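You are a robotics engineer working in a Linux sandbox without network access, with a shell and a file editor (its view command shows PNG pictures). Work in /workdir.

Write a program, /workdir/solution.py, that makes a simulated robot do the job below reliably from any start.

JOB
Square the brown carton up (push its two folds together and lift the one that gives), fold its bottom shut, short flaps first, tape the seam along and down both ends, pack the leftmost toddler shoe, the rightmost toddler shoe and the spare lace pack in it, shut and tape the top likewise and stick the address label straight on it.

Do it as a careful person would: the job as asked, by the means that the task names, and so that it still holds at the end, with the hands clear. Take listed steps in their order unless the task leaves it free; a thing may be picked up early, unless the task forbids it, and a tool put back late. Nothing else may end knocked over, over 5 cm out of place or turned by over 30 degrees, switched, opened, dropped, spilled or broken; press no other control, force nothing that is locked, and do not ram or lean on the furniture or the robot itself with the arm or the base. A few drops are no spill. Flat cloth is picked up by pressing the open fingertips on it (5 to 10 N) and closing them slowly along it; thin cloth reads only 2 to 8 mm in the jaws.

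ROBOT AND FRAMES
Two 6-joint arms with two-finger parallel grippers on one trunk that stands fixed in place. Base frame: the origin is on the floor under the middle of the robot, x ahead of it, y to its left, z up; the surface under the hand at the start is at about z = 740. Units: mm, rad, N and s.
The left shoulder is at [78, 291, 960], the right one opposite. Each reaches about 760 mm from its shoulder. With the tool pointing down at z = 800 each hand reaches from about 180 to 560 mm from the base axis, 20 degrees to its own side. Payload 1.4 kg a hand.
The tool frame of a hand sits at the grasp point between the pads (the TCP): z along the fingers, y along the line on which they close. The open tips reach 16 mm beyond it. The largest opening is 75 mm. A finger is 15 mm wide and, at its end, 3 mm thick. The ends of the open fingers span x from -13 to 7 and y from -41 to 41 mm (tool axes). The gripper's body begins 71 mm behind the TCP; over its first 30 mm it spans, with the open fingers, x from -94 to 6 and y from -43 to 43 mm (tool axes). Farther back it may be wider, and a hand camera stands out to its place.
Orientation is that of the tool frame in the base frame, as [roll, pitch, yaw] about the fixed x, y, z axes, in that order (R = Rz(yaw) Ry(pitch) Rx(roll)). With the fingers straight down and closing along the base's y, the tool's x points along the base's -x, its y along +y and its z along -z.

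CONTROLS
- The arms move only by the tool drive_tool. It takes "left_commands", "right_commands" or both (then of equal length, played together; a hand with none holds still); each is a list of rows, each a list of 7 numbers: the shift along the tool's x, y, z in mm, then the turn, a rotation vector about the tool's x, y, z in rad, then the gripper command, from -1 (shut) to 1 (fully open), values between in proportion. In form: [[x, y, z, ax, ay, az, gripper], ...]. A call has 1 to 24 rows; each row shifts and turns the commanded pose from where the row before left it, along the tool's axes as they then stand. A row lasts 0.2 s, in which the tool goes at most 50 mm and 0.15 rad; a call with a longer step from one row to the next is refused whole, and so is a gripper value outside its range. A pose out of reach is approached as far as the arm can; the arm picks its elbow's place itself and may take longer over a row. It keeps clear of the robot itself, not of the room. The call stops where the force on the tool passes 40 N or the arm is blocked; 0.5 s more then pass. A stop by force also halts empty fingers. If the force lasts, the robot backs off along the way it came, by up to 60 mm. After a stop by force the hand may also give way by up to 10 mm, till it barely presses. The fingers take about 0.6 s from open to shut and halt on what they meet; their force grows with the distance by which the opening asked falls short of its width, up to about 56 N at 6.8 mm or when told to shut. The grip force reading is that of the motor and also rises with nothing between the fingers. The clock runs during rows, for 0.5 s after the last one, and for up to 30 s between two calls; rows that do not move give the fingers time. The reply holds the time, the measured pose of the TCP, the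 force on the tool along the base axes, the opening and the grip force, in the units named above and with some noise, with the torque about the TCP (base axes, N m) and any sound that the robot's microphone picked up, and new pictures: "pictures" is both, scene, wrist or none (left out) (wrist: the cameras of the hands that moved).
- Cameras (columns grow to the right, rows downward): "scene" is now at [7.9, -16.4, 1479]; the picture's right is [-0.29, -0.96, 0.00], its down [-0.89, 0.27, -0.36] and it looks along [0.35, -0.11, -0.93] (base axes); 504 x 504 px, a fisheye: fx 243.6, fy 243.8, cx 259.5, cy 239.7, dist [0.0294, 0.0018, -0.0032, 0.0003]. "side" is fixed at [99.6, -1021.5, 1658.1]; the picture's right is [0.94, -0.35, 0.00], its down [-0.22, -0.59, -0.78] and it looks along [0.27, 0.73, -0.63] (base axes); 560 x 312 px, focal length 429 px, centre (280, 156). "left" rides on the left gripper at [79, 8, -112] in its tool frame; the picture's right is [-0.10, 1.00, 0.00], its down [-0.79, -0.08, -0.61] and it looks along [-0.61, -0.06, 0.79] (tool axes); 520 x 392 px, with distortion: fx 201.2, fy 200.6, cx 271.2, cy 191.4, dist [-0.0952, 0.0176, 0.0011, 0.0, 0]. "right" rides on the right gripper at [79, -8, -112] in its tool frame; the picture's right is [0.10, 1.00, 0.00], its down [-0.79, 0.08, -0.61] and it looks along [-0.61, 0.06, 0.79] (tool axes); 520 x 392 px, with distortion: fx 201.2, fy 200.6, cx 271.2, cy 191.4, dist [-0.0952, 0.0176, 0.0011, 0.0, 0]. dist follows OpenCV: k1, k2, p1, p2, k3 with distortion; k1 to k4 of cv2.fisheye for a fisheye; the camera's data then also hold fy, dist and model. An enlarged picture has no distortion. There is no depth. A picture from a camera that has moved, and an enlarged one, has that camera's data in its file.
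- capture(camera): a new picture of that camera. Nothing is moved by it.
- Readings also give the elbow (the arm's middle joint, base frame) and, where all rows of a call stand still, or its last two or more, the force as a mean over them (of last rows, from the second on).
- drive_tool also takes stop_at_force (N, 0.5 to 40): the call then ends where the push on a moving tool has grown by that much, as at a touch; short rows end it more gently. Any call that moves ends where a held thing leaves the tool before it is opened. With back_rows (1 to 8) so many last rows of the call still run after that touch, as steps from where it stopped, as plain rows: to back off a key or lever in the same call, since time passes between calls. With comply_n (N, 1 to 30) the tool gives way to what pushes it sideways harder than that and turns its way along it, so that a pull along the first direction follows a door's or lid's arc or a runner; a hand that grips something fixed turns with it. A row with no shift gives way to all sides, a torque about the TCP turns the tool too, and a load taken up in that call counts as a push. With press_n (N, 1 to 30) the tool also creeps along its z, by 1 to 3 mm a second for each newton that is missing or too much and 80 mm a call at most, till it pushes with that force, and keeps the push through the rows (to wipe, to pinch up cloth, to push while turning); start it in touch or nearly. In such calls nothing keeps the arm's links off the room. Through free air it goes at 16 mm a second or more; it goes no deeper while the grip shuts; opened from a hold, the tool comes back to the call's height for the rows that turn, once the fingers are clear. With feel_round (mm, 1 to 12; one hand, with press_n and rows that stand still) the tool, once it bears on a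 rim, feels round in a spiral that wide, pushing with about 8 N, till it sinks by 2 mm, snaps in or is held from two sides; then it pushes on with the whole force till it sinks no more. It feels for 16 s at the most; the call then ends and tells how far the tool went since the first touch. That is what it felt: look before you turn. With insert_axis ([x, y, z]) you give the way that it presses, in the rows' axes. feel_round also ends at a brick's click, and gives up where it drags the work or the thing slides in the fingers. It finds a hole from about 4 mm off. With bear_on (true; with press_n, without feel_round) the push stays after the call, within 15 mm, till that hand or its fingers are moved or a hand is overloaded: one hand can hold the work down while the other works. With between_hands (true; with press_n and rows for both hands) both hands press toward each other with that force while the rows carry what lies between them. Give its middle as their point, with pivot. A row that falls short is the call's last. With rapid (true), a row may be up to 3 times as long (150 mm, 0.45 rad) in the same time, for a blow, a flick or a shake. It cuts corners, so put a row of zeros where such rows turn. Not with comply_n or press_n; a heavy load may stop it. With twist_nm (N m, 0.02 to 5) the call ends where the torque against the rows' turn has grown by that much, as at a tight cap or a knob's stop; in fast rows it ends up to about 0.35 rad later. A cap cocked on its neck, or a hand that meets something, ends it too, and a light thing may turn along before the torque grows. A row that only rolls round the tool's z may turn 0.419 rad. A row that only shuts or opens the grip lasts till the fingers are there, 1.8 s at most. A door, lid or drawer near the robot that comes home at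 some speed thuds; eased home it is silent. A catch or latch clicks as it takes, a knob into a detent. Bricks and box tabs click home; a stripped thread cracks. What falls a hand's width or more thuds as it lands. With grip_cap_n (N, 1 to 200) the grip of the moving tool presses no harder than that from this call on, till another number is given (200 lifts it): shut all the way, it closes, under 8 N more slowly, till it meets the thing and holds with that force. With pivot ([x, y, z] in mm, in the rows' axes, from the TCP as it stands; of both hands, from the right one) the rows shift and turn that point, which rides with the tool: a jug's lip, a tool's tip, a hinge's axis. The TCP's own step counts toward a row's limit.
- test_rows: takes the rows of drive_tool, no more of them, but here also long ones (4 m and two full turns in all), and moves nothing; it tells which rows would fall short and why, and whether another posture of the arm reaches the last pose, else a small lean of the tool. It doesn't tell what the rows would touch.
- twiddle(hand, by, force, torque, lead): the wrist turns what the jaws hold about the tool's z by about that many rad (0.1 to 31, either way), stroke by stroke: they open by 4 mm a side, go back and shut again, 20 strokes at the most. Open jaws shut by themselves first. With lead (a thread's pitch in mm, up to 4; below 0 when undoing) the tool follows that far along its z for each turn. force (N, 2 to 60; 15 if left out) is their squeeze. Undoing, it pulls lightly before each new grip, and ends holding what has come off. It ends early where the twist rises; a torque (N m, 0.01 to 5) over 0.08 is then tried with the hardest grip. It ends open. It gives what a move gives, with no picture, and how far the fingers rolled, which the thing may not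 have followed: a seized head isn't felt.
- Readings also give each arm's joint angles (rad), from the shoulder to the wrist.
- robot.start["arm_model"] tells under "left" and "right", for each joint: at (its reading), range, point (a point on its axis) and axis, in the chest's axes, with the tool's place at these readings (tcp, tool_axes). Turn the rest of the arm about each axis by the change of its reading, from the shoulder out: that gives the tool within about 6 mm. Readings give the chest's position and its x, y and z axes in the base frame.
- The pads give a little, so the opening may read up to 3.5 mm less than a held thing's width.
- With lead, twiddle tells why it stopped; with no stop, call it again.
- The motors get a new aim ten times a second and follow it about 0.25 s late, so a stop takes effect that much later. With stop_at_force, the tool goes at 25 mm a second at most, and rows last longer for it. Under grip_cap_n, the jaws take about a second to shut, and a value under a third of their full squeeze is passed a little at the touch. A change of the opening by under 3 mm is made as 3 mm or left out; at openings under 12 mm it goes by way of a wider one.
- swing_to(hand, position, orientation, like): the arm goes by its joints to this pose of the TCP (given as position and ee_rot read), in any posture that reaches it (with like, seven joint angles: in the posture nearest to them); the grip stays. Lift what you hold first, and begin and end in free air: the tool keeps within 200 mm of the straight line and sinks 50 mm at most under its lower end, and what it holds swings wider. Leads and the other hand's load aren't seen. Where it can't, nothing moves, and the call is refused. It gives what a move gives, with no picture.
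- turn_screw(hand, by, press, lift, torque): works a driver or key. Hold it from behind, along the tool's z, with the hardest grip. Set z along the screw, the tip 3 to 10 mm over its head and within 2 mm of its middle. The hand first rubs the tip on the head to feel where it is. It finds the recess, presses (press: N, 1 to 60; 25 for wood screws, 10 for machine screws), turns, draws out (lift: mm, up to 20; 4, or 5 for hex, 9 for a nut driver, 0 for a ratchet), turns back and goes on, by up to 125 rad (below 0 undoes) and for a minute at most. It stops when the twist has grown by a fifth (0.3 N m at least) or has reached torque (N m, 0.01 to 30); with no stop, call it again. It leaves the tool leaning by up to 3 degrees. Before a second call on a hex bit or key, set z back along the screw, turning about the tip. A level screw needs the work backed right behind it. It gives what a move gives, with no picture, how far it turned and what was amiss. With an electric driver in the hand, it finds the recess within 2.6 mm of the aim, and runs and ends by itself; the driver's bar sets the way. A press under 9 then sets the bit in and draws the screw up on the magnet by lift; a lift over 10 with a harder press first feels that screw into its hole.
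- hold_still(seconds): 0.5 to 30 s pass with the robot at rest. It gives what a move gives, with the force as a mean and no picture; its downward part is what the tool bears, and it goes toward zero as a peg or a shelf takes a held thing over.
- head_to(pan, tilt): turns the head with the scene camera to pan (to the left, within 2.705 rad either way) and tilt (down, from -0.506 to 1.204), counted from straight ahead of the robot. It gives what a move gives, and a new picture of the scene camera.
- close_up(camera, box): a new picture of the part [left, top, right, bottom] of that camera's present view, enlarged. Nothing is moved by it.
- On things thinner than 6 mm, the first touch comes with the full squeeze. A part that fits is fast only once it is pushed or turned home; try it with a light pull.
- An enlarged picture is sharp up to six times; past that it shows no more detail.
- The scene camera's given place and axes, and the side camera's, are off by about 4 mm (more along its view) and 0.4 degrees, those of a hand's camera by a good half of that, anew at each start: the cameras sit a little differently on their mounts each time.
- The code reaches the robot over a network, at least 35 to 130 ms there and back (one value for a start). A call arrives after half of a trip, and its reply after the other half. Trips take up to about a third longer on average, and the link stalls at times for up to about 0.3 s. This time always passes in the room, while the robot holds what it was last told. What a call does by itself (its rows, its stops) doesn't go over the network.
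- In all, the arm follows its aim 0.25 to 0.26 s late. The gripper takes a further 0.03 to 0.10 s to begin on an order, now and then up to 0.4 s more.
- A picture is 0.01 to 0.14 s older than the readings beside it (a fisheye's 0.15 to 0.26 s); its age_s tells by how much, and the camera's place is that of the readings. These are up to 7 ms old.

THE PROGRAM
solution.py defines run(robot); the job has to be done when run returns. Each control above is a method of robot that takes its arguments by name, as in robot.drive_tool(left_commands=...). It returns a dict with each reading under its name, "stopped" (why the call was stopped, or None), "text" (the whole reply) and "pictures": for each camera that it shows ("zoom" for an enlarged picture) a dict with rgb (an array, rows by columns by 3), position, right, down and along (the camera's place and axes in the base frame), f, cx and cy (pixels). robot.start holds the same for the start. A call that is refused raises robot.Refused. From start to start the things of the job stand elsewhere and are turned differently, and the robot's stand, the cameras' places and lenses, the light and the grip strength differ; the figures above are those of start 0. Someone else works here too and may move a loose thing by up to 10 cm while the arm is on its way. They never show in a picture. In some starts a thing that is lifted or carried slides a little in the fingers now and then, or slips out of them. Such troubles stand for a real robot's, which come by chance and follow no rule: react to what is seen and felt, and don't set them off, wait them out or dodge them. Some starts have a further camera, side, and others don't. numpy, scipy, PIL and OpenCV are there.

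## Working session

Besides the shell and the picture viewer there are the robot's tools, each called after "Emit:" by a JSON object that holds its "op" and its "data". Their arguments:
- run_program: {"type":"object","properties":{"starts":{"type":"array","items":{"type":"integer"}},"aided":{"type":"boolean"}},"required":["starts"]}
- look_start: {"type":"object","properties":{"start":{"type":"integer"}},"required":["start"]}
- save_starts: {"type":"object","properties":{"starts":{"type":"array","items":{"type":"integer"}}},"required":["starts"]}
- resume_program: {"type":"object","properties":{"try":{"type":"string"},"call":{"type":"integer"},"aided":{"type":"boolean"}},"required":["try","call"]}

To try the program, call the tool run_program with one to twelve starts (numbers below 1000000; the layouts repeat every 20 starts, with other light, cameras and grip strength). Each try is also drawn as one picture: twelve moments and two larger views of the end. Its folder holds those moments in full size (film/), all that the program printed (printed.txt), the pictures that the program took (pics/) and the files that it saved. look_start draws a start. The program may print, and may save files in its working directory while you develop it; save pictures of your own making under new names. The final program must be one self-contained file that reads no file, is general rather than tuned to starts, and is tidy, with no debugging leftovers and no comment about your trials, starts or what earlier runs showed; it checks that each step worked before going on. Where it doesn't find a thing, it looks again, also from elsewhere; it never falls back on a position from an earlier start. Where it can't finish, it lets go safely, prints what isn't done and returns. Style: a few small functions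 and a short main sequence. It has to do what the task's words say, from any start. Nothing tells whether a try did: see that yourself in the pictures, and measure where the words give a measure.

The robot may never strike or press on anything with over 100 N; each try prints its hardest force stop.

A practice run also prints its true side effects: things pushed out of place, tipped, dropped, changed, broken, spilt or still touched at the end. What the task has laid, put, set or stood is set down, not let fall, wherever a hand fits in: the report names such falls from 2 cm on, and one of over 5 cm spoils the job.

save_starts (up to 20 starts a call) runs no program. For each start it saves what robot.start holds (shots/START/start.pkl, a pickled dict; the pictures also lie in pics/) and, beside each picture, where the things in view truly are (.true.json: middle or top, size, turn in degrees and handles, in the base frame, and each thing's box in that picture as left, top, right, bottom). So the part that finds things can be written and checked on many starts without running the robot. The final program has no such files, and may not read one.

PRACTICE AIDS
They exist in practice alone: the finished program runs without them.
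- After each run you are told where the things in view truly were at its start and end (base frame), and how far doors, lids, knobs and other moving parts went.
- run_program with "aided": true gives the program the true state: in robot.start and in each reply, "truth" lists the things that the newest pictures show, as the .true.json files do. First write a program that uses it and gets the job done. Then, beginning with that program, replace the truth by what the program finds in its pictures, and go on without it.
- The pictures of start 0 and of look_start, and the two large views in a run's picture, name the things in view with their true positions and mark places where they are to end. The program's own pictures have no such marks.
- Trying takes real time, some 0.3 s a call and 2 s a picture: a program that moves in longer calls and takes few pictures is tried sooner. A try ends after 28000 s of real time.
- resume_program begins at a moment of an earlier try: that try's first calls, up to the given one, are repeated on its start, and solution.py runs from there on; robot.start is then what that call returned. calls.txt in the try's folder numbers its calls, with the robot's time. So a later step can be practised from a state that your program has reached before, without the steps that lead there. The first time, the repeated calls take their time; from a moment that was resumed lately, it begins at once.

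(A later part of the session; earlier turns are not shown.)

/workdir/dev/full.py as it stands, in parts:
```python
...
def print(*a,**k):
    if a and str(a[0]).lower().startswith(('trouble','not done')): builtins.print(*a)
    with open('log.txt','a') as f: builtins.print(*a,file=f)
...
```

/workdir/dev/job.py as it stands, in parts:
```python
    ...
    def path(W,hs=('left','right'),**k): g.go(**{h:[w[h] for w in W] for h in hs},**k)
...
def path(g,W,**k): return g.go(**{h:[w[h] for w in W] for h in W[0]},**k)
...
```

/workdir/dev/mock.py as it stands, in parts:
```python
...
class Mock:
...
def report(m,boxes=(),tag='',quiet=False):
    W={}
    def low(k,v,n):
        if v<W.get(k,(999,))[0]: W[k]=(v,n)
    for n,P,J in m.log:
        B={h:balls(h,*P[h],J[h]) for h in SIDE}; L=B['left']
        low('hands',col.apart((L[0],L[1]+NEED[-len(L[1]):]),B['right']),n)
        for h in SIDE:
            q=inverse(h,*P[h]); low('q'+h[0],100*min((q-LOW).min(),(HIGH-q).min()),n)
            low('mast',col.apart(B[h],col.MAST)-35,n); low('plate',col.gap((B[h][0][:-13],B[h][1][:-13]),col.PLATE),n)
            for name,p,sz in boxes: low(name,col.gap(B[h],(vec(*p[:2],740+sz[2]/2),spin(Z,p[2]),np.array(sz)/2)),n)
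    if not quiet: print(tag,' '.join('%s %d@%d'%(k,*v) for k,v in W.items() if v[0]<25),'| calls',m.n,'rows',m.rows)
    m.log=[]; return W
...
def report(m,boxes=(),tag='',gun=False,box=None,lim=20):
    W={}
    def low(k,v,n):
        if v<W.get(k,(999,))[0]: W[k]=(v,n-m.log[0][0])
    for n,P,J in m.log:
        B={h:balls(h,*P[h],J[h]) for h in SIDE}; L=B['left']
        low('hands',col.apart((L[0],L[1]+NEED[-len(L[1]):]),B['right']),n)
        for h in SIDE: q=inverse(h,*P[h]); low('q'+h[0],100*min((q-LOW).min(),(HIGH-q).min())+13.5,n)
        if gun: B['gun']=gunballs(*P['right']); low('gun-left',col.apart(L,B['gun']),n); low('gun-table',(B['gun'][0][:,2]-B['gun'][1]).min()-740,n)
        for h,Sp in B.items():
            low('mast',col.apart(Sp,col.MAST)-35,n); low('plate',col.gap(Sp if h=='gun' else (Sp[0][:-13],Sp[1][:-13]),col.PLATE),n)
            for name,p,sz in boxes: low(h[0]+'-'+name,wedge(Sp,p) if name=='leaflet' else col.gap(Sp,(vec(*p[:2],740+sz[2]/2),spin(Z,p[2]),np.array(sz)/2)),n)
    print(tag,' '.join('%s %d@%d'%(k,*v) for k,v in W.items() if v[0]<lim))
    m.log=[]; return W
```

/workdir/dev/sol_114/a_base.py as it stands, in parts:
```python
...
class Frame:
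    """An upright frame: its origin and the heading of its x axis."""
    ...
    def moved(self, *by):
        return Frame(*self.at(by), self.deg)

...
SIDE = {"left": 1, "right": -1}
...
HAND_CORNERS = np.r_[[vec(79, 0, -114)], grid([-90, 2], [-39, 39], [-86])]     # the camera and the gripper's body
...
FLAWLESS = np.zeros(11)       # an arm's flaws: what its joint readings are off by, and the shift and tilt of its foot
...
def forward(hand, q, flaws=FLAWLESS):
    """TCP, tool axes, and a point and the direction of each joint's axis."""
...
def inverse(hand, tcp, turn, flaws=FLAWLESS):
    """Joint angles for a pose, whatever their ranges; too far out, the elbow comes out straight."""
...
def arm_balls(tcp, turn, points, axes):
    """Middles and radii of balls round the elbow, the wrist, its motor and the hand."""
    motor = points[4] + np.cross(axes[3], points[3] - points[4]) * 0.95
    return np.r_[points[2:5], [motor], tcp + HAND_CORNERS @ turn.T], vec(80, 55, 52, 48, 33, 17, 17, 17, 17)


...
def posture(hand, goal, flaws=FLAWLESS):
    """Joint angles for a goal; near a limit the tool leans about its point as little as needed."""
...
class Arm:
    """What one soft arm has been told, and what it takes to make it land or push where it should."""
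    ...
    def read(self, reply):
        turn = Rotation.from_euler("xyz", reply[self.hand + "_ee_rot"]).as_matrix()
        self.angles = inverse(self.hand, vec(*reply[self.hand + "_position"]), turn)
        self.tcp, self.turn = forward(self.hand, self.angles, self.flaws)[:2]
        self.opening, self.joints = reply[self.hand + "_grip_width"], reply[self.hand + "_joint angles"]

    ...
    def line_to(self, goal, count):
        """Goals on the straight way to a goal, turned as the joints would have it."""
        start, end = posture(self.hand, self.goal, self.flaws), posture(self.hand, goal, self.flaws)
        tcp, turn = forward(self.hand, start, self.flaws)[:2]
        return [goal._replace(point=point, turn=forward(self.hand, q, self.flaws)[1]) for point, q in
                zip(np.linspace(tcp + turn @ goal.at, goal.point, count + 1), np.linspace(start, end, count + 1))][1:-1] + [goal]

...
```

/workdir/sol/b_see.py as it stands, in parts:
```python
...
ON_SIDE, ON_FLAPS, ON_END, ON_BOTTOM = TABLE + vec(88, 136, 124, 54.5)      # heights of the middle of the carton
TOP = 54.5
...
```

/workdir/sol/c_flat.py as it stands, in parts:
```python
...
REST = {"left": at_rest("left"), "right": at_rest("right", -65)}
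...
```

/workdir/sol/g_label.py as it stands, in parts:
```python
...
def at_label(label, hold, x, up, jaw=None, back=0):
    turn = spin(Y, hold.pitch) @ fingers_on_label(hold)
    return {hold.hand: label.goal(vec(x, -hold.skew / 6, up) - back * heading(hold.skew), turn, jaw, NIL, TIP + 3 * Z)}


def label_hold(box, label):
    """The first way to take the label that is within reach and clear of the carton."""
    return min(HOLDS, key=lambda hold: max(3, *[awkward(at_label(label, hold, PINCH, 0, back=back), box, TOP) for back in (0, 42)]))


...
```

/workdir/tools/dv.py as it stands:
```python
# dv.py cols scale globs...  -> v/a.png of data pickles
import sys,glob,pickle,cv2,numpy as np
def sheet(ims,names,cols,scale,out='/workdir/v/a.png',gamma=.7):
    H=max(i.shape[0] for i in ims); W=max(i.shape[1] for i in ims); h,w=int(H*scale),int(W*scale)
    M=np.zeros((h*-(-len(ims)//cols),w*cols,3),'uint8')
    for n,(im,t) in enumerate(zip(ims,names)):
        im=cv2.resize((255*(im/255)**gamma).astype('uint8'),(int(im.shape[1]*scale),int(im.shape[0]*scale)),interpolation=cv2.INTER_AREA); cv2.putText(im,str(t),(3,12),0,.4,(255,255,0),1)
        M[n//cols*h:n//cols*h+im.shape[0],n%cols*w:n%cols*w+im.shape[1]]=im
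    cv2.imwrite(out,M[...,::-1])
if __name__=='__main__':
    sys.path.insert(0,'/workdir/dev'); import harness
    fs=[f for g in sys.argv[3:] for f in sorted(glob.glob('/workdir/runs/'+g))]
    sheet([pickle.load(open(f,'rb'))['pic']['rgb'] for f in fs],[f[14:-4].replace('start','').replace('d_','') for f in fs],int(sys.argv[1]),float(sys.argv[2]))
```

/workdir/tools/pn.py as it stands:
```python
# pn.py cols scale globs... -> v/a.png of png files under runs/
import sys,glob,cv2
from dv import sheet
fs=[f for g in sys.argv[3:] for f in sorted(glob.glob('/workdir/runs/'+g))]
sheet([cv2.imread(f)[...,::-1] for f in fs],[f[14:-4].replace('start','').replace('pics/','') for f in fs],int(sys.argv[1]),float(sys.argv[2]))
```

```bash
cd /workdir && ls runs/117_start362/film; ls runs/117_start362/pics/*.png | xargs -n1 basename | sed 's/.png//' | tr '\n' ' '
```

```text
00_0s.png
01_38s.png
02_117s.png
03_187s.png
04_297s.png
05_457s.png
06_698s.png
07_860s.png
08_1060s.png
09_1305s.png
10_1783s.png
11_2045s.png
```

```bash
cd /workdir && python3 tools/pn.py 4 0.75 '117_start362/pics/287_zoom.png' '117_start362/pics/293_zoom.png' '117_start362/pics/368_zoom.png' '117_start362/pics/480_zoom.png' '117_start362/pics/588_zoom.png' '117_start362/pics/697_zoom.png' '117_start362/pics/799_zoom.png' '117_start362/pics/814_zoom.png' '117_start362/pics/405_zoom.png' '117_start362/pics/515_zoom.png' '117_start362/pics/734_zoom.png' '117_start362/pics/1179_zoom.png'; cat dev/full.py; cat tools/l; grep -n "log(\|spy(" sol/*.py | cut -c1-210
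```

```text
from harness import *
import time
from t_carton import loadpic
NAMES={'shoe':('toddler shoe',90),'lace pack':('spare lace pack',0),'label':('address label',90),'tape gun':('red tape gun',0)}
def true_box(truth,z):
    T={t['name']:t for t in truth or []}; C={}; A=[]; B=[]
    g=lambda n:T.get('brown carton'+n)
    ax=[vec(*g(' %s wall'%n)['axis']) for n in('right','back','left') if g(' %s wall'%n)]
    ax=unit(np.mean(ax,0)) if ax else -X if z==ON_SIDE else Z*np.sign(z-830)
    for n,L,k,h in(('front',A,1,51),('right',B,1,46.6),('back',A,-1,51),('left',B,-1,46.6)):
        w=g('' if n=='front' else ' %s wall'%n)
        for e,sg in(('bottom',1),('top',-1)):
            f=g(' %s %s flap'%(n,e))
            if f: L.append(-k*sg*vec(*f['axis'])); C[n]=vec(*f['pivot'])-sg*h*ax
        if w:
            C[n]=vec(*w['centre'])
            if 'pivot' in w and not L: L.append(k*unit(C[n]-w['pivot']))
    if not C or not(A or B): return None
    a=unit(C['right']-C['left']) if 'left' in C and 'right' in C else unit(np.mean(A,0)) if A else np.cross(np.mean(B,0),ax)
    b=unit(C['back']-C['front']) if 'back' in C and 'front' in C else unit(np.mean(B,0)) if B else np.cross(ax,a)
    c=np.mean([C[n]-o for n,o in(('right',121*a),('left',-121*a),('back',86*b),('front',-86*b)) if n in C],0)
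    now={''.join(w[0] for w in n.split()[2:4]):t['now'] for n,t in sorted(T.items()) if 'now' in t and 'flap' in n}
    return dict(c=c,a=a,b=b,ax=ax,now=now)
def box_text(t): return '(%.0f,%.0f,%.0f,%.0f) th%.0f '%(*t['c'],wrap(bearing(t['a'])+60,180)-60,np.degrees(np.arccos(t['a']@t['b'])))+' '.join('%s%.0f'%kv for kv in t['now'].items() if abs(kv[1])>3.5)
class Dev2(Dev):
    def __init__(s,robot):
        s.tap=Tap(robot); s.arms=Arms(s.tap); s.v={}; S.seen=s.seen; S.spy=s.spy; s.said=None
        if robot.start['time']==0: s.eyes=Eyes(s.arms); return
        s.eyes=Eyes.__new__(Eyes); s.eyes.arms=s.arms; s.eyes.tables={h:[Picture(loadpic('/workdir/runs/093_start23/pics/000_%s.png'%h)).table_colour(MAP[105:205, 90:240])]*7 for h in SIDE}
        for f in sorted(glob.glob('/workdir/runs/*%s/ck_*.pkl'%os.environ.get('CK','')),key=os.path.getmtime)[::-1]:
            with open(f,'rb') as h:
                d=key(robot.start)-pickle.load(h)
                if -3<d[0]<9 and abs(d[1:]).max()<4:
                    s.tap.n,s.arms.left,s.arms.right,e,s.v=pickle.load(h); s.eyes.__dict__.update(e); WALLS[:]=[e['corner']] if 'corner' in e else []; print('resumed',f[14:]); return
        raise SystemExit('no checkpoint')
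    def keep(s,tag,**more):
        r=s.tap.pic
        pickle.dump(dict(pic=next(iter(r['pictures'].values())),truth=r.get('truth'),arms={h:(s.arms[h].tcp,s.arms[h].turn,s.arms[h].opening) for h in SIDE},ride={h:(s.arms[h].angles,s.arms[h].flaws,s.eyes.errors[h],s.eyes.tables[h]) for h in SIDE},**more),open('d_%03d_%s.pkl'%(s.tap.n,tag.replace(' ','')),'wb'))
    def seen(s,name,p,F,score,match):
        T=s.tap.pic.get('truth') or []; q='' if score>.7 and match>(.8 if name=='carton' else .65) else ' q%.2f/%.2f'%(score,match); cam=next(iter(s.tap.pic['pictures']))[0]
        if name=='carton':
            t=true_box(T,F.origin[2]); s.keep('box',**(t or {}))
            if not t: print('   box?',show(F),F.flaps.round(),q); return
            e=-F.local(t['c'])[:2]; da=wrap(F.deg-bearing(t['a']),180); txt=box_text(t)+(' ERR %s %.0f'%(e.round(),da) if abs(e).max()>6 or abs(da)>2 else '')+q
            if txt!=s.said: print('   box',txt)
            s.said=txt
        elif name=='held': s.keep('held',F=F); print('   held',F[0].round(1),'%.2f'%match)
        elif name=='near': s.keep('near'); print('   near',F.round(),'%.2f'%match)
        elif name=='roller':
            g=[t for t in T if t['name']=='red tape gun']; A=s.arms.right; G=A.turn@GUN_GRASP.T; r=F
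            if g:
                c,h=vec(*g[0]['centre']),vec(*g[0]['handles'][0]); u=unit(h-c); v=unit(np.cross(G[:,2],u)); u0=unit(vec(-93.3,-17.4,0)); r=c+u*(ROLLER@u0)+v*(ROLLER@np.cross(Z,u0))
            s.keep('roller',p=r); print('   roller off %.0f err %.0f m%.2f'%((F-A.place(in_hand(ROLLER)))@G[:,2],(F-r)@G[:,2],match))
        else:
            s.keep(name,F=(*F.origin,F.deg)); n,o=NAMES.get(name,(None,0)); L=[t for t in T if t['name']==n]
            if not L: q and print('  ',cam,name,show(F),q); return
            t=min(L,key=lambda t:np.hypot(*F.local(vec(*t['centre']))[:2])); e=vec(*-F.local(vec(*t['centre']))[:2],wrap(F.deg-t['yaw']-o,180))
            if cam!='z' or q or abs(e).max()>10: print('  ',cam,name,'err',e.round(),q)
    def spy(s,tag):
        if tag in('left','right'): s.tap.capture(camera=tag); s.keep(tag); return
        if tag=='flat':
            F=s.eyes.places[FLAT.name][0]; s.eyes.look(F.origin,100); s.keep('fold'); T={t['name'][13:]:t for t in s.tap.pic.get('truth') or []}
            print('#fold',[(n[0],*F.local(vec(*T[n]['centre'])).round().tolist()[::2],T[n].get('now')) for n in('left wall','back wall') if n in T],*[F.local(s.arms[h].place(16*Z)).round() for h in SIDE],*[(s.arms[h].goal.push+s.arms[h].strain())@F.turn for h in SIDE]); return
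        if not s.eyes.box: return
        s.eyes.look(s.eyes.box.origin+30*Z,75); T=s.tap.pic.get('truth'); t=true_box(T,s.eyes.box.origin[2]); s.keep('spy',**(t or {}))
        if not t: return
        if tag=='packed':
            F=Frame(*t['c'],wrap(bearing(t['a'])+60,180)-60); print('    in box',[(*F.local(vec(*x['centre'])).round().astype(int).tolist(),x['tilt']) for x in T if x['name'] in('toddler shoe','spare lace pack')])
        elif tag=='turn': print('    > c',t['c'].round(),'phi %.0f'%np.degrees(np.arctan2(-t['a'][2],t['a']@heading(-50))),'b %.0f'%(57*t['b'][2]))
        elif tag=='label':
            F=Frame(*t['c'],wrap(bearing(t['a'])+60,180)-60); print('    label',[(*F.local(vec(*x['centre'])).round().astype(int).tolist(),round(wrap(x['yaw']+90-F.deg,180)),x['tilt'],x['foot_top_z']) for x in T if x['name']=='address label'])
        else: print('    >',box_text(t))
def go(robot,until=99,tries=1):
    d=go1(robot,until,tries); d.eyes.box and d.spy('end'); return d
def go1(robot,until=99,tries=1):
    d=Dev2(robot)
    for i in range(d.v.get('next',0),min(len(STEPS),until+1)):
        try:
            d.eyes.failures=0
            if tries==1: STEPS[i][1](d.arms,d.eyes,*STEPS[i][2:])
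            elif not attempt(d.arms,d.eyes,*STEPS[i][1:]): raise Trouble('gave up')
        except Trouble as t: print('TROUBLE',t); return d
        d.v['next']=i+1; d.mark('%d%s'%(i,STEPS[i][1].__name__))
    return d
import builtins,harness
def print(*a,**k):
    if a and str(a[0]).lower().startswith(('trouble','not done')): builtins.print(*a)
    with open('log.txt','a') as f: builtins.print(*a,file=f)
def hush(): S.print=harness.print=print; S.log=lambda *a:a!=('settle',) and print('#',*a)
if 'solution.py' not in os.listdir('.') or os.getcwd()=='/workdir': print=builtins.print
else: hush()
#!/bin/sh
# l run from to
sed -n "/$2/,/$3/p" /workdir/runs/$1/log.txt | sed "s/array(//g; s/[]()',[]/ /g; s/  */ /g; s/out of reach approached as far as the arm can: row [0-9]* //; s/\. / /g; s/ bb90//; s/ fb90//; s/ lb90//; s/ rb90//" | cut -c1-${W:-130}
sol/a_base.py:368:        log("settle", *[self[hand].miss().round() for hand in step if miss > 8])
sol/b_see.py:55:        self.logs = 100 * np.log(cv2.GaussianBlur(data["rgb"].astype("float32"), (0, 0), 1) + 1.5)
sol/c_flat.py:195:    spy("flat")
sol/c_flat.py:197:    spy("flat")
sol/d_box.py:42:    spy("turn")
sol/d_box.py:44:    spy("turn")
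sol/d_box.py:46:    spy("turn")
sol/d_box.py:74:    spy("turn")
sol/d_box.py:79:    spy("turn")
sol/d_box.py:168:        log("fold", deg, *[(h[0], (arms[h].miss() @ box.turn).round(), ((arms[h].goal.push + arms[h].trim) @ box.turn).round(1)) for h in SIDE])
sol/d_box.py:169:    spy("box")
sol/d_box.py:285:    spy("box")
sol/d_box.py:286:    log("roll", arms.left.miss() @ held.turn, arms.left.opening)
sol/d_box.py:312:def spy(tag):
sol/d_box.py:316:def log(*words):
sol/e_tape.py:107:        log("  %d %d %d > %d %d %d F" % (x, z, pitch, self.x, y, self.z), *self.force.round(1), self.arms.heard.split("\n")[0], truly(self))
sol/f_pack.py:93:    log("pack", tilt, arms.left.opening, arms.left.miss())
sol/f_pack.py:96:    log("settled", width, arms.left.miss())
sol/f_pack.py:97:    spy("packed")
sol/f_pack.py:103:    spy("packed")
sol/g_label.py:40:        spy(hold.hand)
sol/g_label.py:55:    spy("label")
sol/g_label.py:73:    spy(hold.hand)
sol/g_label.py:74:    spy("label")
sol/g_label.py:76:    spy("label")
sol/g_label.py:82:    spy("label")
sol/g_label.py:86:    spy("label")
sol/g_label.py:112:    spy("label")
sol/h_run.py:54:            spy("box")
```

View /workdir/v/a.png

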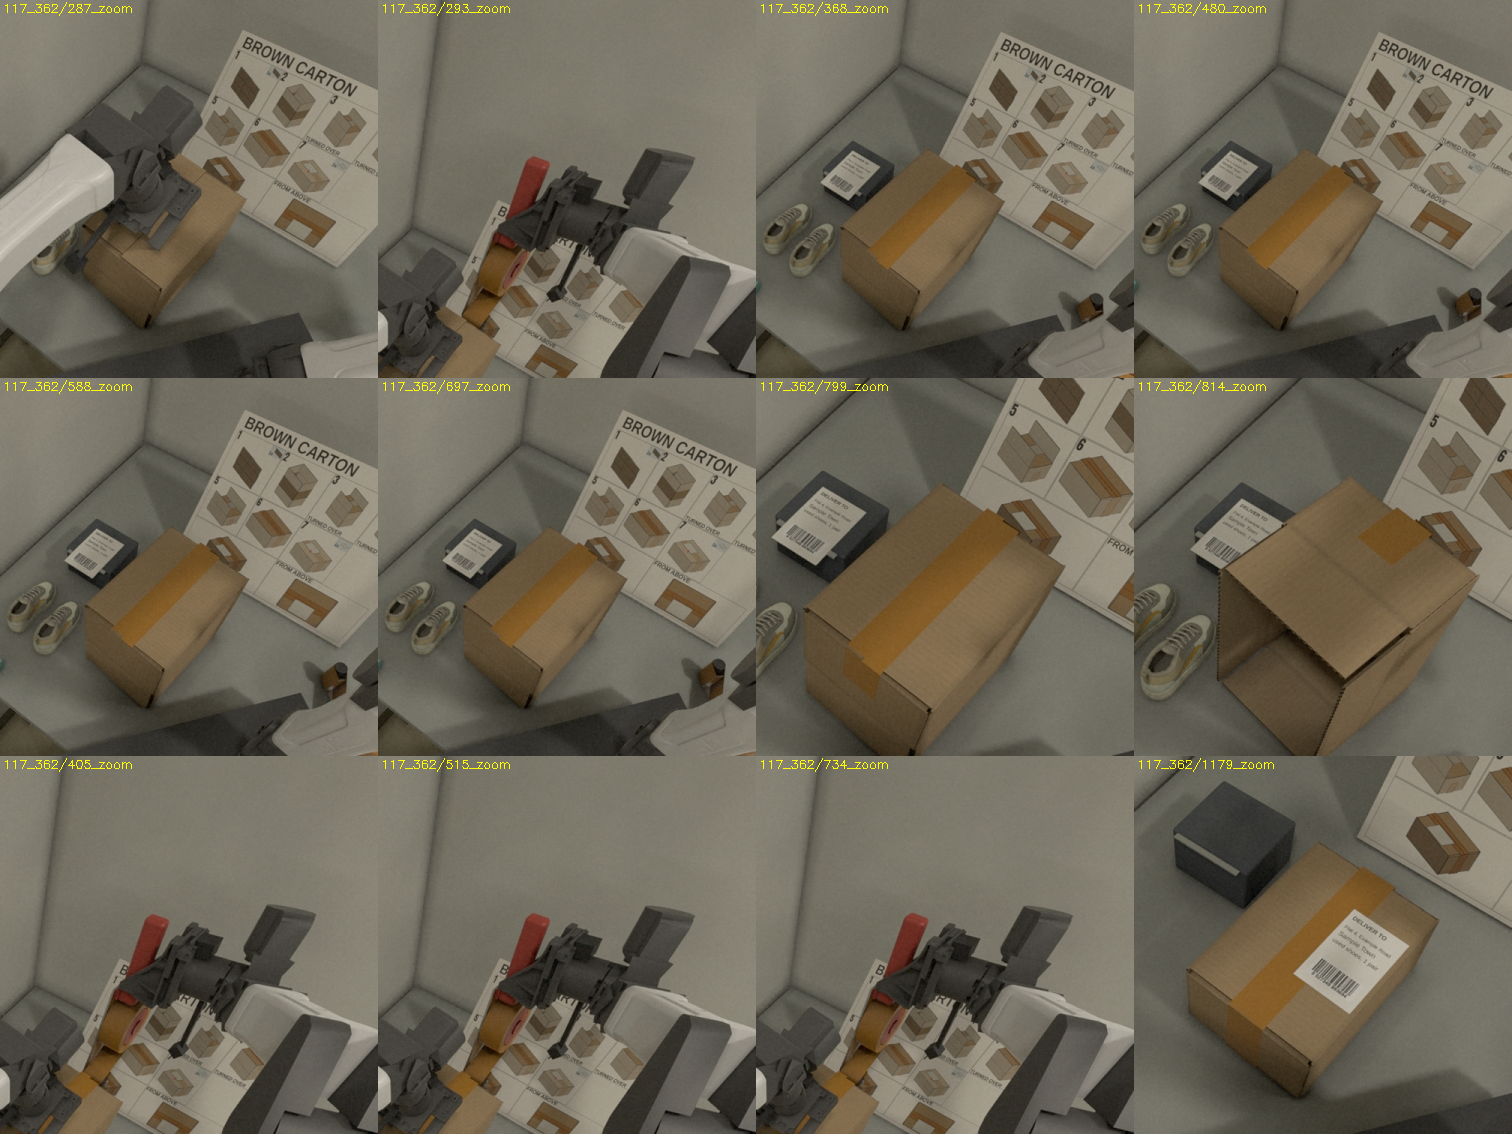

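```bash
cd /workdir && cat > tools/t_369.py <<'E'
import sys; sys.path.insert(0,'/workdir/dev')
from harness import *
box=Frame(406,-214,ON_BOTTOM,-52); label=Frame(711,-232,815,-90)
hold=label_hold(box,label); print(hold)
hold=hold._replace(dip=0,pitch=12)
for deg in(-8,0,8):
    top=box.moved(0,-41-hold.skew/6+(hold.skew-deg)/6,TOP); h=hold._replace(skew=hold.skew-deg,pitch=38+abs(hold.skew)/6)
    G=[at_label(top,h,-36,15),at_label(top,h,-52,28,back=42),at_label(top.moved(0,-30,0),h,-52,60,back=50)]
    G=[g['right'] for g in G]; G.append(G[-1]._replace(point=G[-1].point+21*Z))
    A=Arm.__new__(Arm); A.hand='right'; A.flaws=FLAWLESS; A.goal=G[-1]
    for g in G+A.line_to(REST['right'],7):
        q=posture('right',g); tcp,turn,J,ax=forward('right',q); B,r=arm_balls(tcp,turn,J,ax)
        up=np.linspace(J[1],J[2],12); base=np.linspace(J[0]-90*Z,J[0],5)
        print(deg,g.point.round(),(q*100).round(),'to upper',(np.linalg.norm(B[1:,None]-up,axis=2).min(1)).round(),'to base',(np.linalg.norm(B[1:,None]-base,axis=2).min(1)).round())
E
python3 tools/t_369.py
```

```text
Hold(hand='right', skew=50, camera=-90, dip=24, pitch=10)
-8 [ 345. -216.  864.] [ 56. -33. 299. -52. 188. -67.] to upper [ 97. 145. 198. 163. 243. 233. 205. 192.] to base [118. 165. 217. 161. 263. 252. 222. 198.]
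-8 [ 293. -208.  877.] [ 85. -65. 299.  -9. 214. -47.] to upper [ 97. 121. 184. 111. 211. 206. 158. 151.] to base [114. 140. 201. 108. 230. 226. 175. 160.]
-8 [ 262. -227.  909.] [  95. -121.  299.   40.  219.  -46.] to upper [ 97.  88. 157.  85. 174. 161. 123. 104.] to base [104. 104. 171.  81. 191. 181. 136. 118.]
-8 [ 262. -227.  930.] [  99. -136.  299.   45.  224.  -51.] to upper [ 97.  85. 155.  86. 170. 155. 121.  99.] to base [102.  99. 167.  84. 186. 175. 134. 115.]
-8 [ 245. -269.  945.] [  94. -120.  279.   74.  233.  -23.] to upper [140. 113. 181.  58. 179. 158. 116.  80.] to base [152. 123. 193.  57. 193. 177. 126.  99.]
-8 [ 231. -311.  959.] [  68. -109.  263.   94.  225.  -11.] to upper [173. 143. 207.  47. 193. 168. 123.  79.] to base [193. 152. 218.  53. 206. 185. 132.  97.]
-8 [ 217. -352.  974.] [ 24. -99. 248. 103. 205. -15.] to upper [198. 172. 237.  60. 212. 186. 140.  96.] to base [228. 184. 248.  75. 225. 202. 149. 111.]
-8 [ 203. -393.  988.] [-23. -83. 233. 108. 186. -22.] to upper [219. 200. 267.  84. 238. 214. 163. 125.] to base [264. 220. 283. 105. 252. 229. 175. 140.]
-8 [ 189. -435. 1002.] [-61. -61. 215. 116. 173. -22.] to upper [239. 226. 296. 106. 270. 250. 188. 161.] to base [306. 261. 323. 140. 286. 267. 206. 178.]
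-8 [ 175. -476. 1016.] [-90. -36. 192. 127. 165. -14.] to upper [251. 247. 317. 124. 296. 285. 209. 194.] to base [353. 308. 368. 181. 324. 312. 241. 225.]
-8 [ 161. -518. 1030.] [-113.  -10.  166.  141.  157.    0.] to upper [252. 255. 325. 135. 309. 309. 218. 218.] to base [403. 356. 415. 227. 361. 361. 277. 277.]
0 [ 345. -216.  864.] [ 63. -27. 299. -59. 201. -64.] to upper [ 97. 148. 198. 159. 244. 239. 201. 195.] to base [118. 168. 218. 156. 264. 258. 218. 200.]
0 [ 293. -202.  877.] [ 93. -55. 299. -17. 226. -42.] to upper [ 97. 126. 187. 110. 213. 214. 157. 158.] to base [115. 145. 205. 105. 231. 233. 173. 165.]
0 [ 262. -220.  909.] [108. -99. 296.  33. 237. -33.] to upper [104. 101. 170.  75. 182. 176. 123. 113.] to base [116. 118. 185.  73. 199. 196. 137. 127.]
0 [ 262. -220.  930.] [ 108. -101.  288.   43.  237.  -33.] to upper [122. 114. 184.  68. 191. 179. 128. 109.] to base [135. 129. 199.  73. 208. 199. 141. 127.]
0 [ 245. -263.  945.] [ 97. -94. 269.  79. 239.  -6.] to upper [160. 136. 203.  45. 195. 179. 123.  94.] to base [180. 148. 217.  48. 210. 197. 133. 113.]
0 [ 231. -305.  960.] [ 71. -89. 255. 100. 228.   5.] to upper [187. 158. 223.  43. 204. 184. 129.  93.] to base [215. 171. 236.  54. 218. 202. 138. 111.]
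0 [ 217. -348.  974.] [ 31. -84. 242. 109. 211.  -1.] to upper [207. 181. 246.  58. 220. 197. 142. 107.] to base [244. 197. 260.  80. 233. 214. 154. 122.]
0 [ 203. -390.  988.] [-16. -73. 228. 114. 192. -11.] to upper [225. 205. 272.  81. 243. 221. 164. 133.] to base [276. 229. 291. 111. 257. 237. 178. 147.]
0 [ 189. -433. 1002.] [-57. -55. 211. 120. 177. -16.] to upper [241. 228. 298. 105. 271. 254. 188. 164.] to base [314. 267. 328. 145. 289. 271. 209. 183.]
0 [ 175. -475. 1016.] [-88. -33. 190. 129. 167. -11.] to upper [251. 247. 317. 124. 296. 286. 208. 194.] to base [357. 311. 371. 184. 325. 314. 242. 227.]
0 [ 161. -518. 1030.] [-113.  -10.  166.  141.  157.    0.] to upper [252. 255. 325. 135. 309. 309. 218. 218.] to base [403. 356. 415. 227. 361. 361. 277. 277.]
8 [ 345. -216.  864.] [ 68. -23. 288. -40. 212. -56.] to upper [120. 166. 221. 150. 258. 254. 205. 200.] to base [145. 186. 242. 151. 278. 273. 222. 207.]
8 [ 294. -196.  877.] [ 97. -41. 287.  -4. 234. -30.] to upper [124. 149. 213. 105. 229. 232. 164. 168.] to base [146. 168. 232. 106. 248. 252. 181. 177.]
8 [ 262. -213.  909.] [110. -70. 281.  40. 241. -16.] to upper [136. 132. 202.  62. 204. 200. 133. 126.] to base [156. 150. 219.  70. 222. 220. 148. 143.]
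8 [ 262. -213.  930.] [110. -74. 274.  51. 241. -16.] to upper [152. 144. 214.  59. 213. 203. 139. 124.] to base [173. 160. 230.  70. 229. 223. 153. 143.]
8 [ 246. -257.  946.] [ 96. -71. 258.  86. 238.   8.] to upper [182. 160. 227.  44. 213. 200. 132. 110.] to base [211. 175. 242.  54. 228. 219. 145. 130.]
8 [ 232. -300.  960.] [ 70. -71. 246. 106. 227.  16.] to upper [202. 174. 240.  47. 217. 201. 134. 109.] to base [238. 192. 255.  66. 231. 219. 147. 127.]
8 [ 218. -344.  974.] [ 31. -70. 235. 115. 212.   9.] to upper [217. 191. 256.  62. 228. 209. 146. 119.] to base [262. 213. 273.  90. 242. 226. 160. 135.]
8 [ 204. -387.  988.] [-14. -64. 223. 120. 195.  -3.] to upper [231. 210. 278.  82. 247. 229. 164. 140.] to base [289. 240. 300. 119. 263. 245. 182. 157.]
8 [ 190. -431. 1002.] [-55. -49. 207. 125. 180. -10.] to upper [244. 231. 300. 104. 272. 257. 187. 167.] to base [322. 274. 334. 151. 291. 276. 211. 189.]
8 [ 175. -474. 1016.] [-88. -31. 188. 132. 168.  -8.] to upper [252. 247. 317. 123. 295. 287. 207. 195.] to base [362. 314. 373. 187. 326. 316. 244. 230.]
8 [ 161. -518. 1030.] [-113.  -10.  166.  141.  157.    0.] to upper [252. 255. 325. 135. 309. 309. 218. 218.] to base [403. 356. 415. 227. 361. 361. 277. 277.]
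```

```bash
cd /workdir && python3 - <<'E'
import re
s=open('dev/mock.py').read()
s=s.replace("        if gun: B['gun']=gunballs","""        for h in SIDE:
            tcp,turn,Jn,_=forward(h,inverse(h,*P[h])); own=np.r_[np.linspace(Jn[0]-70*Z,Jn[0],3),np.linspace(Jn[1],Jn[2],12)]
            d=np.linalg.norm((tcp+HAND_CORNERS@turn.T)[:,None]-own,axis=2).min(1); low('owncam-'+h[0],d[0]-100,n); low('ownbody-'+h[0],d[1:].min()-85,n)
        if gun: B['gun']=gunballs""")
open('dev/mock.py','w').write(s)
E
(python3 tools/t_all.py all 2 8 9 12 > /tmp/a1.txt 2>&1 &  python3 tools/t_all.py all 13 16 0 5 > /tmp/a2.txt 2>&1; wait); cat /tmp/a1.txt /tmp/a2.txt | cut -c1-2500
```

```text
2/2 ownbody-r -18@1 | 2/3 (316,-298,740,-90) owncam-r 5@0 l-shoe -17@24 lean-r 10@27 | 2/9 mast 0@19 | 2/10 owncam-r 5@0 ownbody-r 4@1 lean-l 16@7 | 2/11 owncam-r -22@0 lean-r 15@0 | 2/12  g0/36/3   lean-l 13@6 | 2/13  g0/44/3   lean-l 14@6 | 2/14  g0/40/3   | 2/20 (390,-235,794,-55)('left', -15, 90, 0, 15)   | 
8/3 (316,-330,740,-90) lean-l 9@12 lean-r 10@27 | 8/10 lean-l 14@7 | 8/11 owncam-r -22@0 lean-r 8@0 | 8/12  g0/44/3         lean-l 12@6 | 8/13  g0/36/3         lean-l 11@6 | 8/14  g0/40/3         | 8/20 (390,-235,794,-55)('left', 0, 90, 0, 15)         | 
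9/3 (380,-218,740,-95) owncam-r -8@0 | 9/10 lean-l 11@7 | 9/11 owncam-r -20@0 | 9/12 fetch g0/44/4          lean-l 10@14 | 9/13  g0/44/5          lean-l 13@0 | 9/14  g0/40/3          lean-l 12@0 | 9/20 (430,-180,794,-48)('right', 60, -90, 36, 10)          owncam-r -43@19 lean-r 12@5 | 
12/3 (396,-170,740,-95) lean-l 12@0 | 12/10 lean-l 9@7 | 12/11 owncam-r -16@0 | 12/12 fetch fetch g0/44/3             lean-l 23@0 | 12/13  g0/44/3             lean-l 8@0 | 12/14  g0/40/3             lean-l 13@0 | 12/17 lean-r 9@5 | 12/20 (430,-180,794,-48)('right', 60, -90, 36, 10)             owncam-r -43@19 lean-r 9@15 | 
13/2 ownbody-r -18@1 | 13/3 (332,-122,740,-90) | 13/4 owncam-l 7@0 lean-l 9@0 | 13/9 lean-r 11@21 | 13/11 owncam-r -17@0 | 13/12  g0/20/3              lean-l 9@13 | 13/13  g0/28/3              | 13/14  g0/4/8              lean-l 29@13 | 13/19 lean-r 11@28 | 13/20 (430,-180,794,-48)('left', 0, 90, 0, 15)              | 
16/3 (324,-194,740,-90) lean-l 11@0 | 16/4 owncam-l 7@0 | 16/11 owncam-r -13@0 | 16/12  g0/28/3                 | 16/13  g0/28/3                 | 16/14  g180/25/11                 lean-l 11@0 | 16/20 (425,-85,794,-44)('left', 0, -90, 0, 34)                 | 
0/3 (316,-194,740,-90) owncam-r 6@0 | 0/12  g0/28/3 | 0/13  g0/28/3 | 0/14  g0/32/5 l-feeder 4@2 lean-l 10@0 | 0/20 (425,-85,794,-44)('left', -15, -90, 0, 34) | 
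5/3 (316,-330,740,-90) lean-l 9@12 lean-r 10@27 | 5/9 mast 0@19 lean-r 8@22 | 5/10 owncam-r 5@0 ownbody-r 4@1 lean-l 16@7 | 5/11 owncam-r -22@0 lean-r 15@0 | 5/12  g0/36/3      lean-l 13@6 | 5/13  g0/28/4      lean-l 14@13 | 5/14  g0/40/3      | 5/19 lean-r 8@29 | 5/20 (390,-235,794,-55)('left', -15, 90, 0, 15)      | 
```

```bash
cd /workdir && for r in 10 11; do for d in runs/${r}?_start*; do n=$(wc -l < $d/calls.txt); [ $n -gt 300 ] && echo $d; done; done | wc -l; grep -h -i "^trouble" runs/1[01]?_start*/printed.txt | sed 's/[0-9]\+/N/g' | cut -c1-110 | sort | uniq -c | sort -rn | head -40; grep -l "held thing left" runs/*/printed.txt | while read f; do d=$(dirname $f); echo "$d: $(grep -h 'held thing left' $f | cut -c10-45 | tr '\n' ';') $( [ -f $d/log.txt ] && awk '/^== /{s=$2} /rouble.*held thing left|TROUBLE.*held thing/{printf "after %s ", s}' $d/log.txt)"; done; grep -c "left end" runs/1[01]*/printed.txt | grep -v ":0"
```

```text
93
     40 Trouble: an arm fell short
     28 Trouble: the shoe isn't where it was
     20 TROUBLE gave up
     17 Trouble: the left hand missed the flap
     16 Trouble: something is in the way of a hand
     14 Trouble: the lace pack isn't where it was
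     13 Trouble: stopped in row N (left hand): the force on the tool passed its limit at N N (the readings are from af
     12 Trouble: the tape doesn't cover the seam
     10 Trouble: the tape gun isn't where it was
      8 Trouble: the left flap doesn't go down
      7 Trouble: the right hand missed the flap
      7 Trouble: the left hand missed the lace pack
      7 Trouble: the carton doesn't open
      7 Trouble: stopped in row N (left hand): the held thing left the tool; the commanded pose is now the measured on
      6 Trouble: the lace pack hasn't gone into the carton
      6 Trouble: the carton doesn't stay square
      6 Trouble: no tape ran off at the carton's left end
      5 Trouble: the shoe hasn't gone into the carton
      5 Trouble: the label isn't where it was
      5 Trouble: the carton isn't as it should be
      4 Trouble: stopped in row N (left hand): the arm was blocked (forearm on something outside); the commanded pose 
      3 Trouble: the long flaps aren't held shut
      3 Trouble: the label doesn't stay on the carton
      3 Trouble: the flat carton can't be found
      3 Trouble: stopped in row N (right hand): the held thing left the tool; the commanded pose is now the measured o
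      2 Trouble: the left hand missed the shoe
      2 Trouble: the left hand can't reach [ N. -N. N.]
      1 Trouble: the tape gun isn't in the hand as it should be
      1 Trouble: the right hand missed the tape gun
      1 Trouble: the left hand can't reach [ N. -N.  N.]
      1 Trouble: the hands don't come clear
      1 Trouble: the flat carton doesn't come free
      1 Trouble: the fingertips aren't at the folds
      1 Trouble: the fingers don't get hold of the label
      1 Trouble: stopped in row N (left hand): the arm was blocked; the commanded pose is now the measured one
      1 Trouble: stopped in row N (left hand): the arm was blocked (hand on something outside); the commanded pose is 
      1 TROUBLE the shoe isn't where it was
      1 TROUBLE the left hand missed the shoe
      1 TROUBLE the left hand missed the lace pack
      1 TROUBLE the left hand can't reach [ N. -N. N.]
runs/103_start172: stopped in row 11 (left hand): the h; after 13pack: 
runs/103_start174: stopped in row 5 (left hand): the he;stopped in row 6 (left hand): the he; after 11turn_on_bottom: after 12pack: 
runs/105_start206: stopped in row 5 (left hand): the he; after 11turn_on_bottom: 
runs/105_start209: stopped in row 6 (left hand): the he; after 11turn_on_bottom: 
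runs/105_start211: stopped in row 8 (right hand): the h; after 8roll_flap: 
runs/115_start315: stopped in row 6 (left hand): the he; after 11turn_on_bottom: 
runs/116_start343: stopped in row 6 (left hand): the he; 
runs/117_start367: stopped in row 7 (right hand): the h; 
runs/117_start368: stopped in row 10 (right hand): the ; 
runs/105_start206/printed.txt:1
runs/115_start302/printed.txt:1
runs/117_start362/printed.txt:4
```

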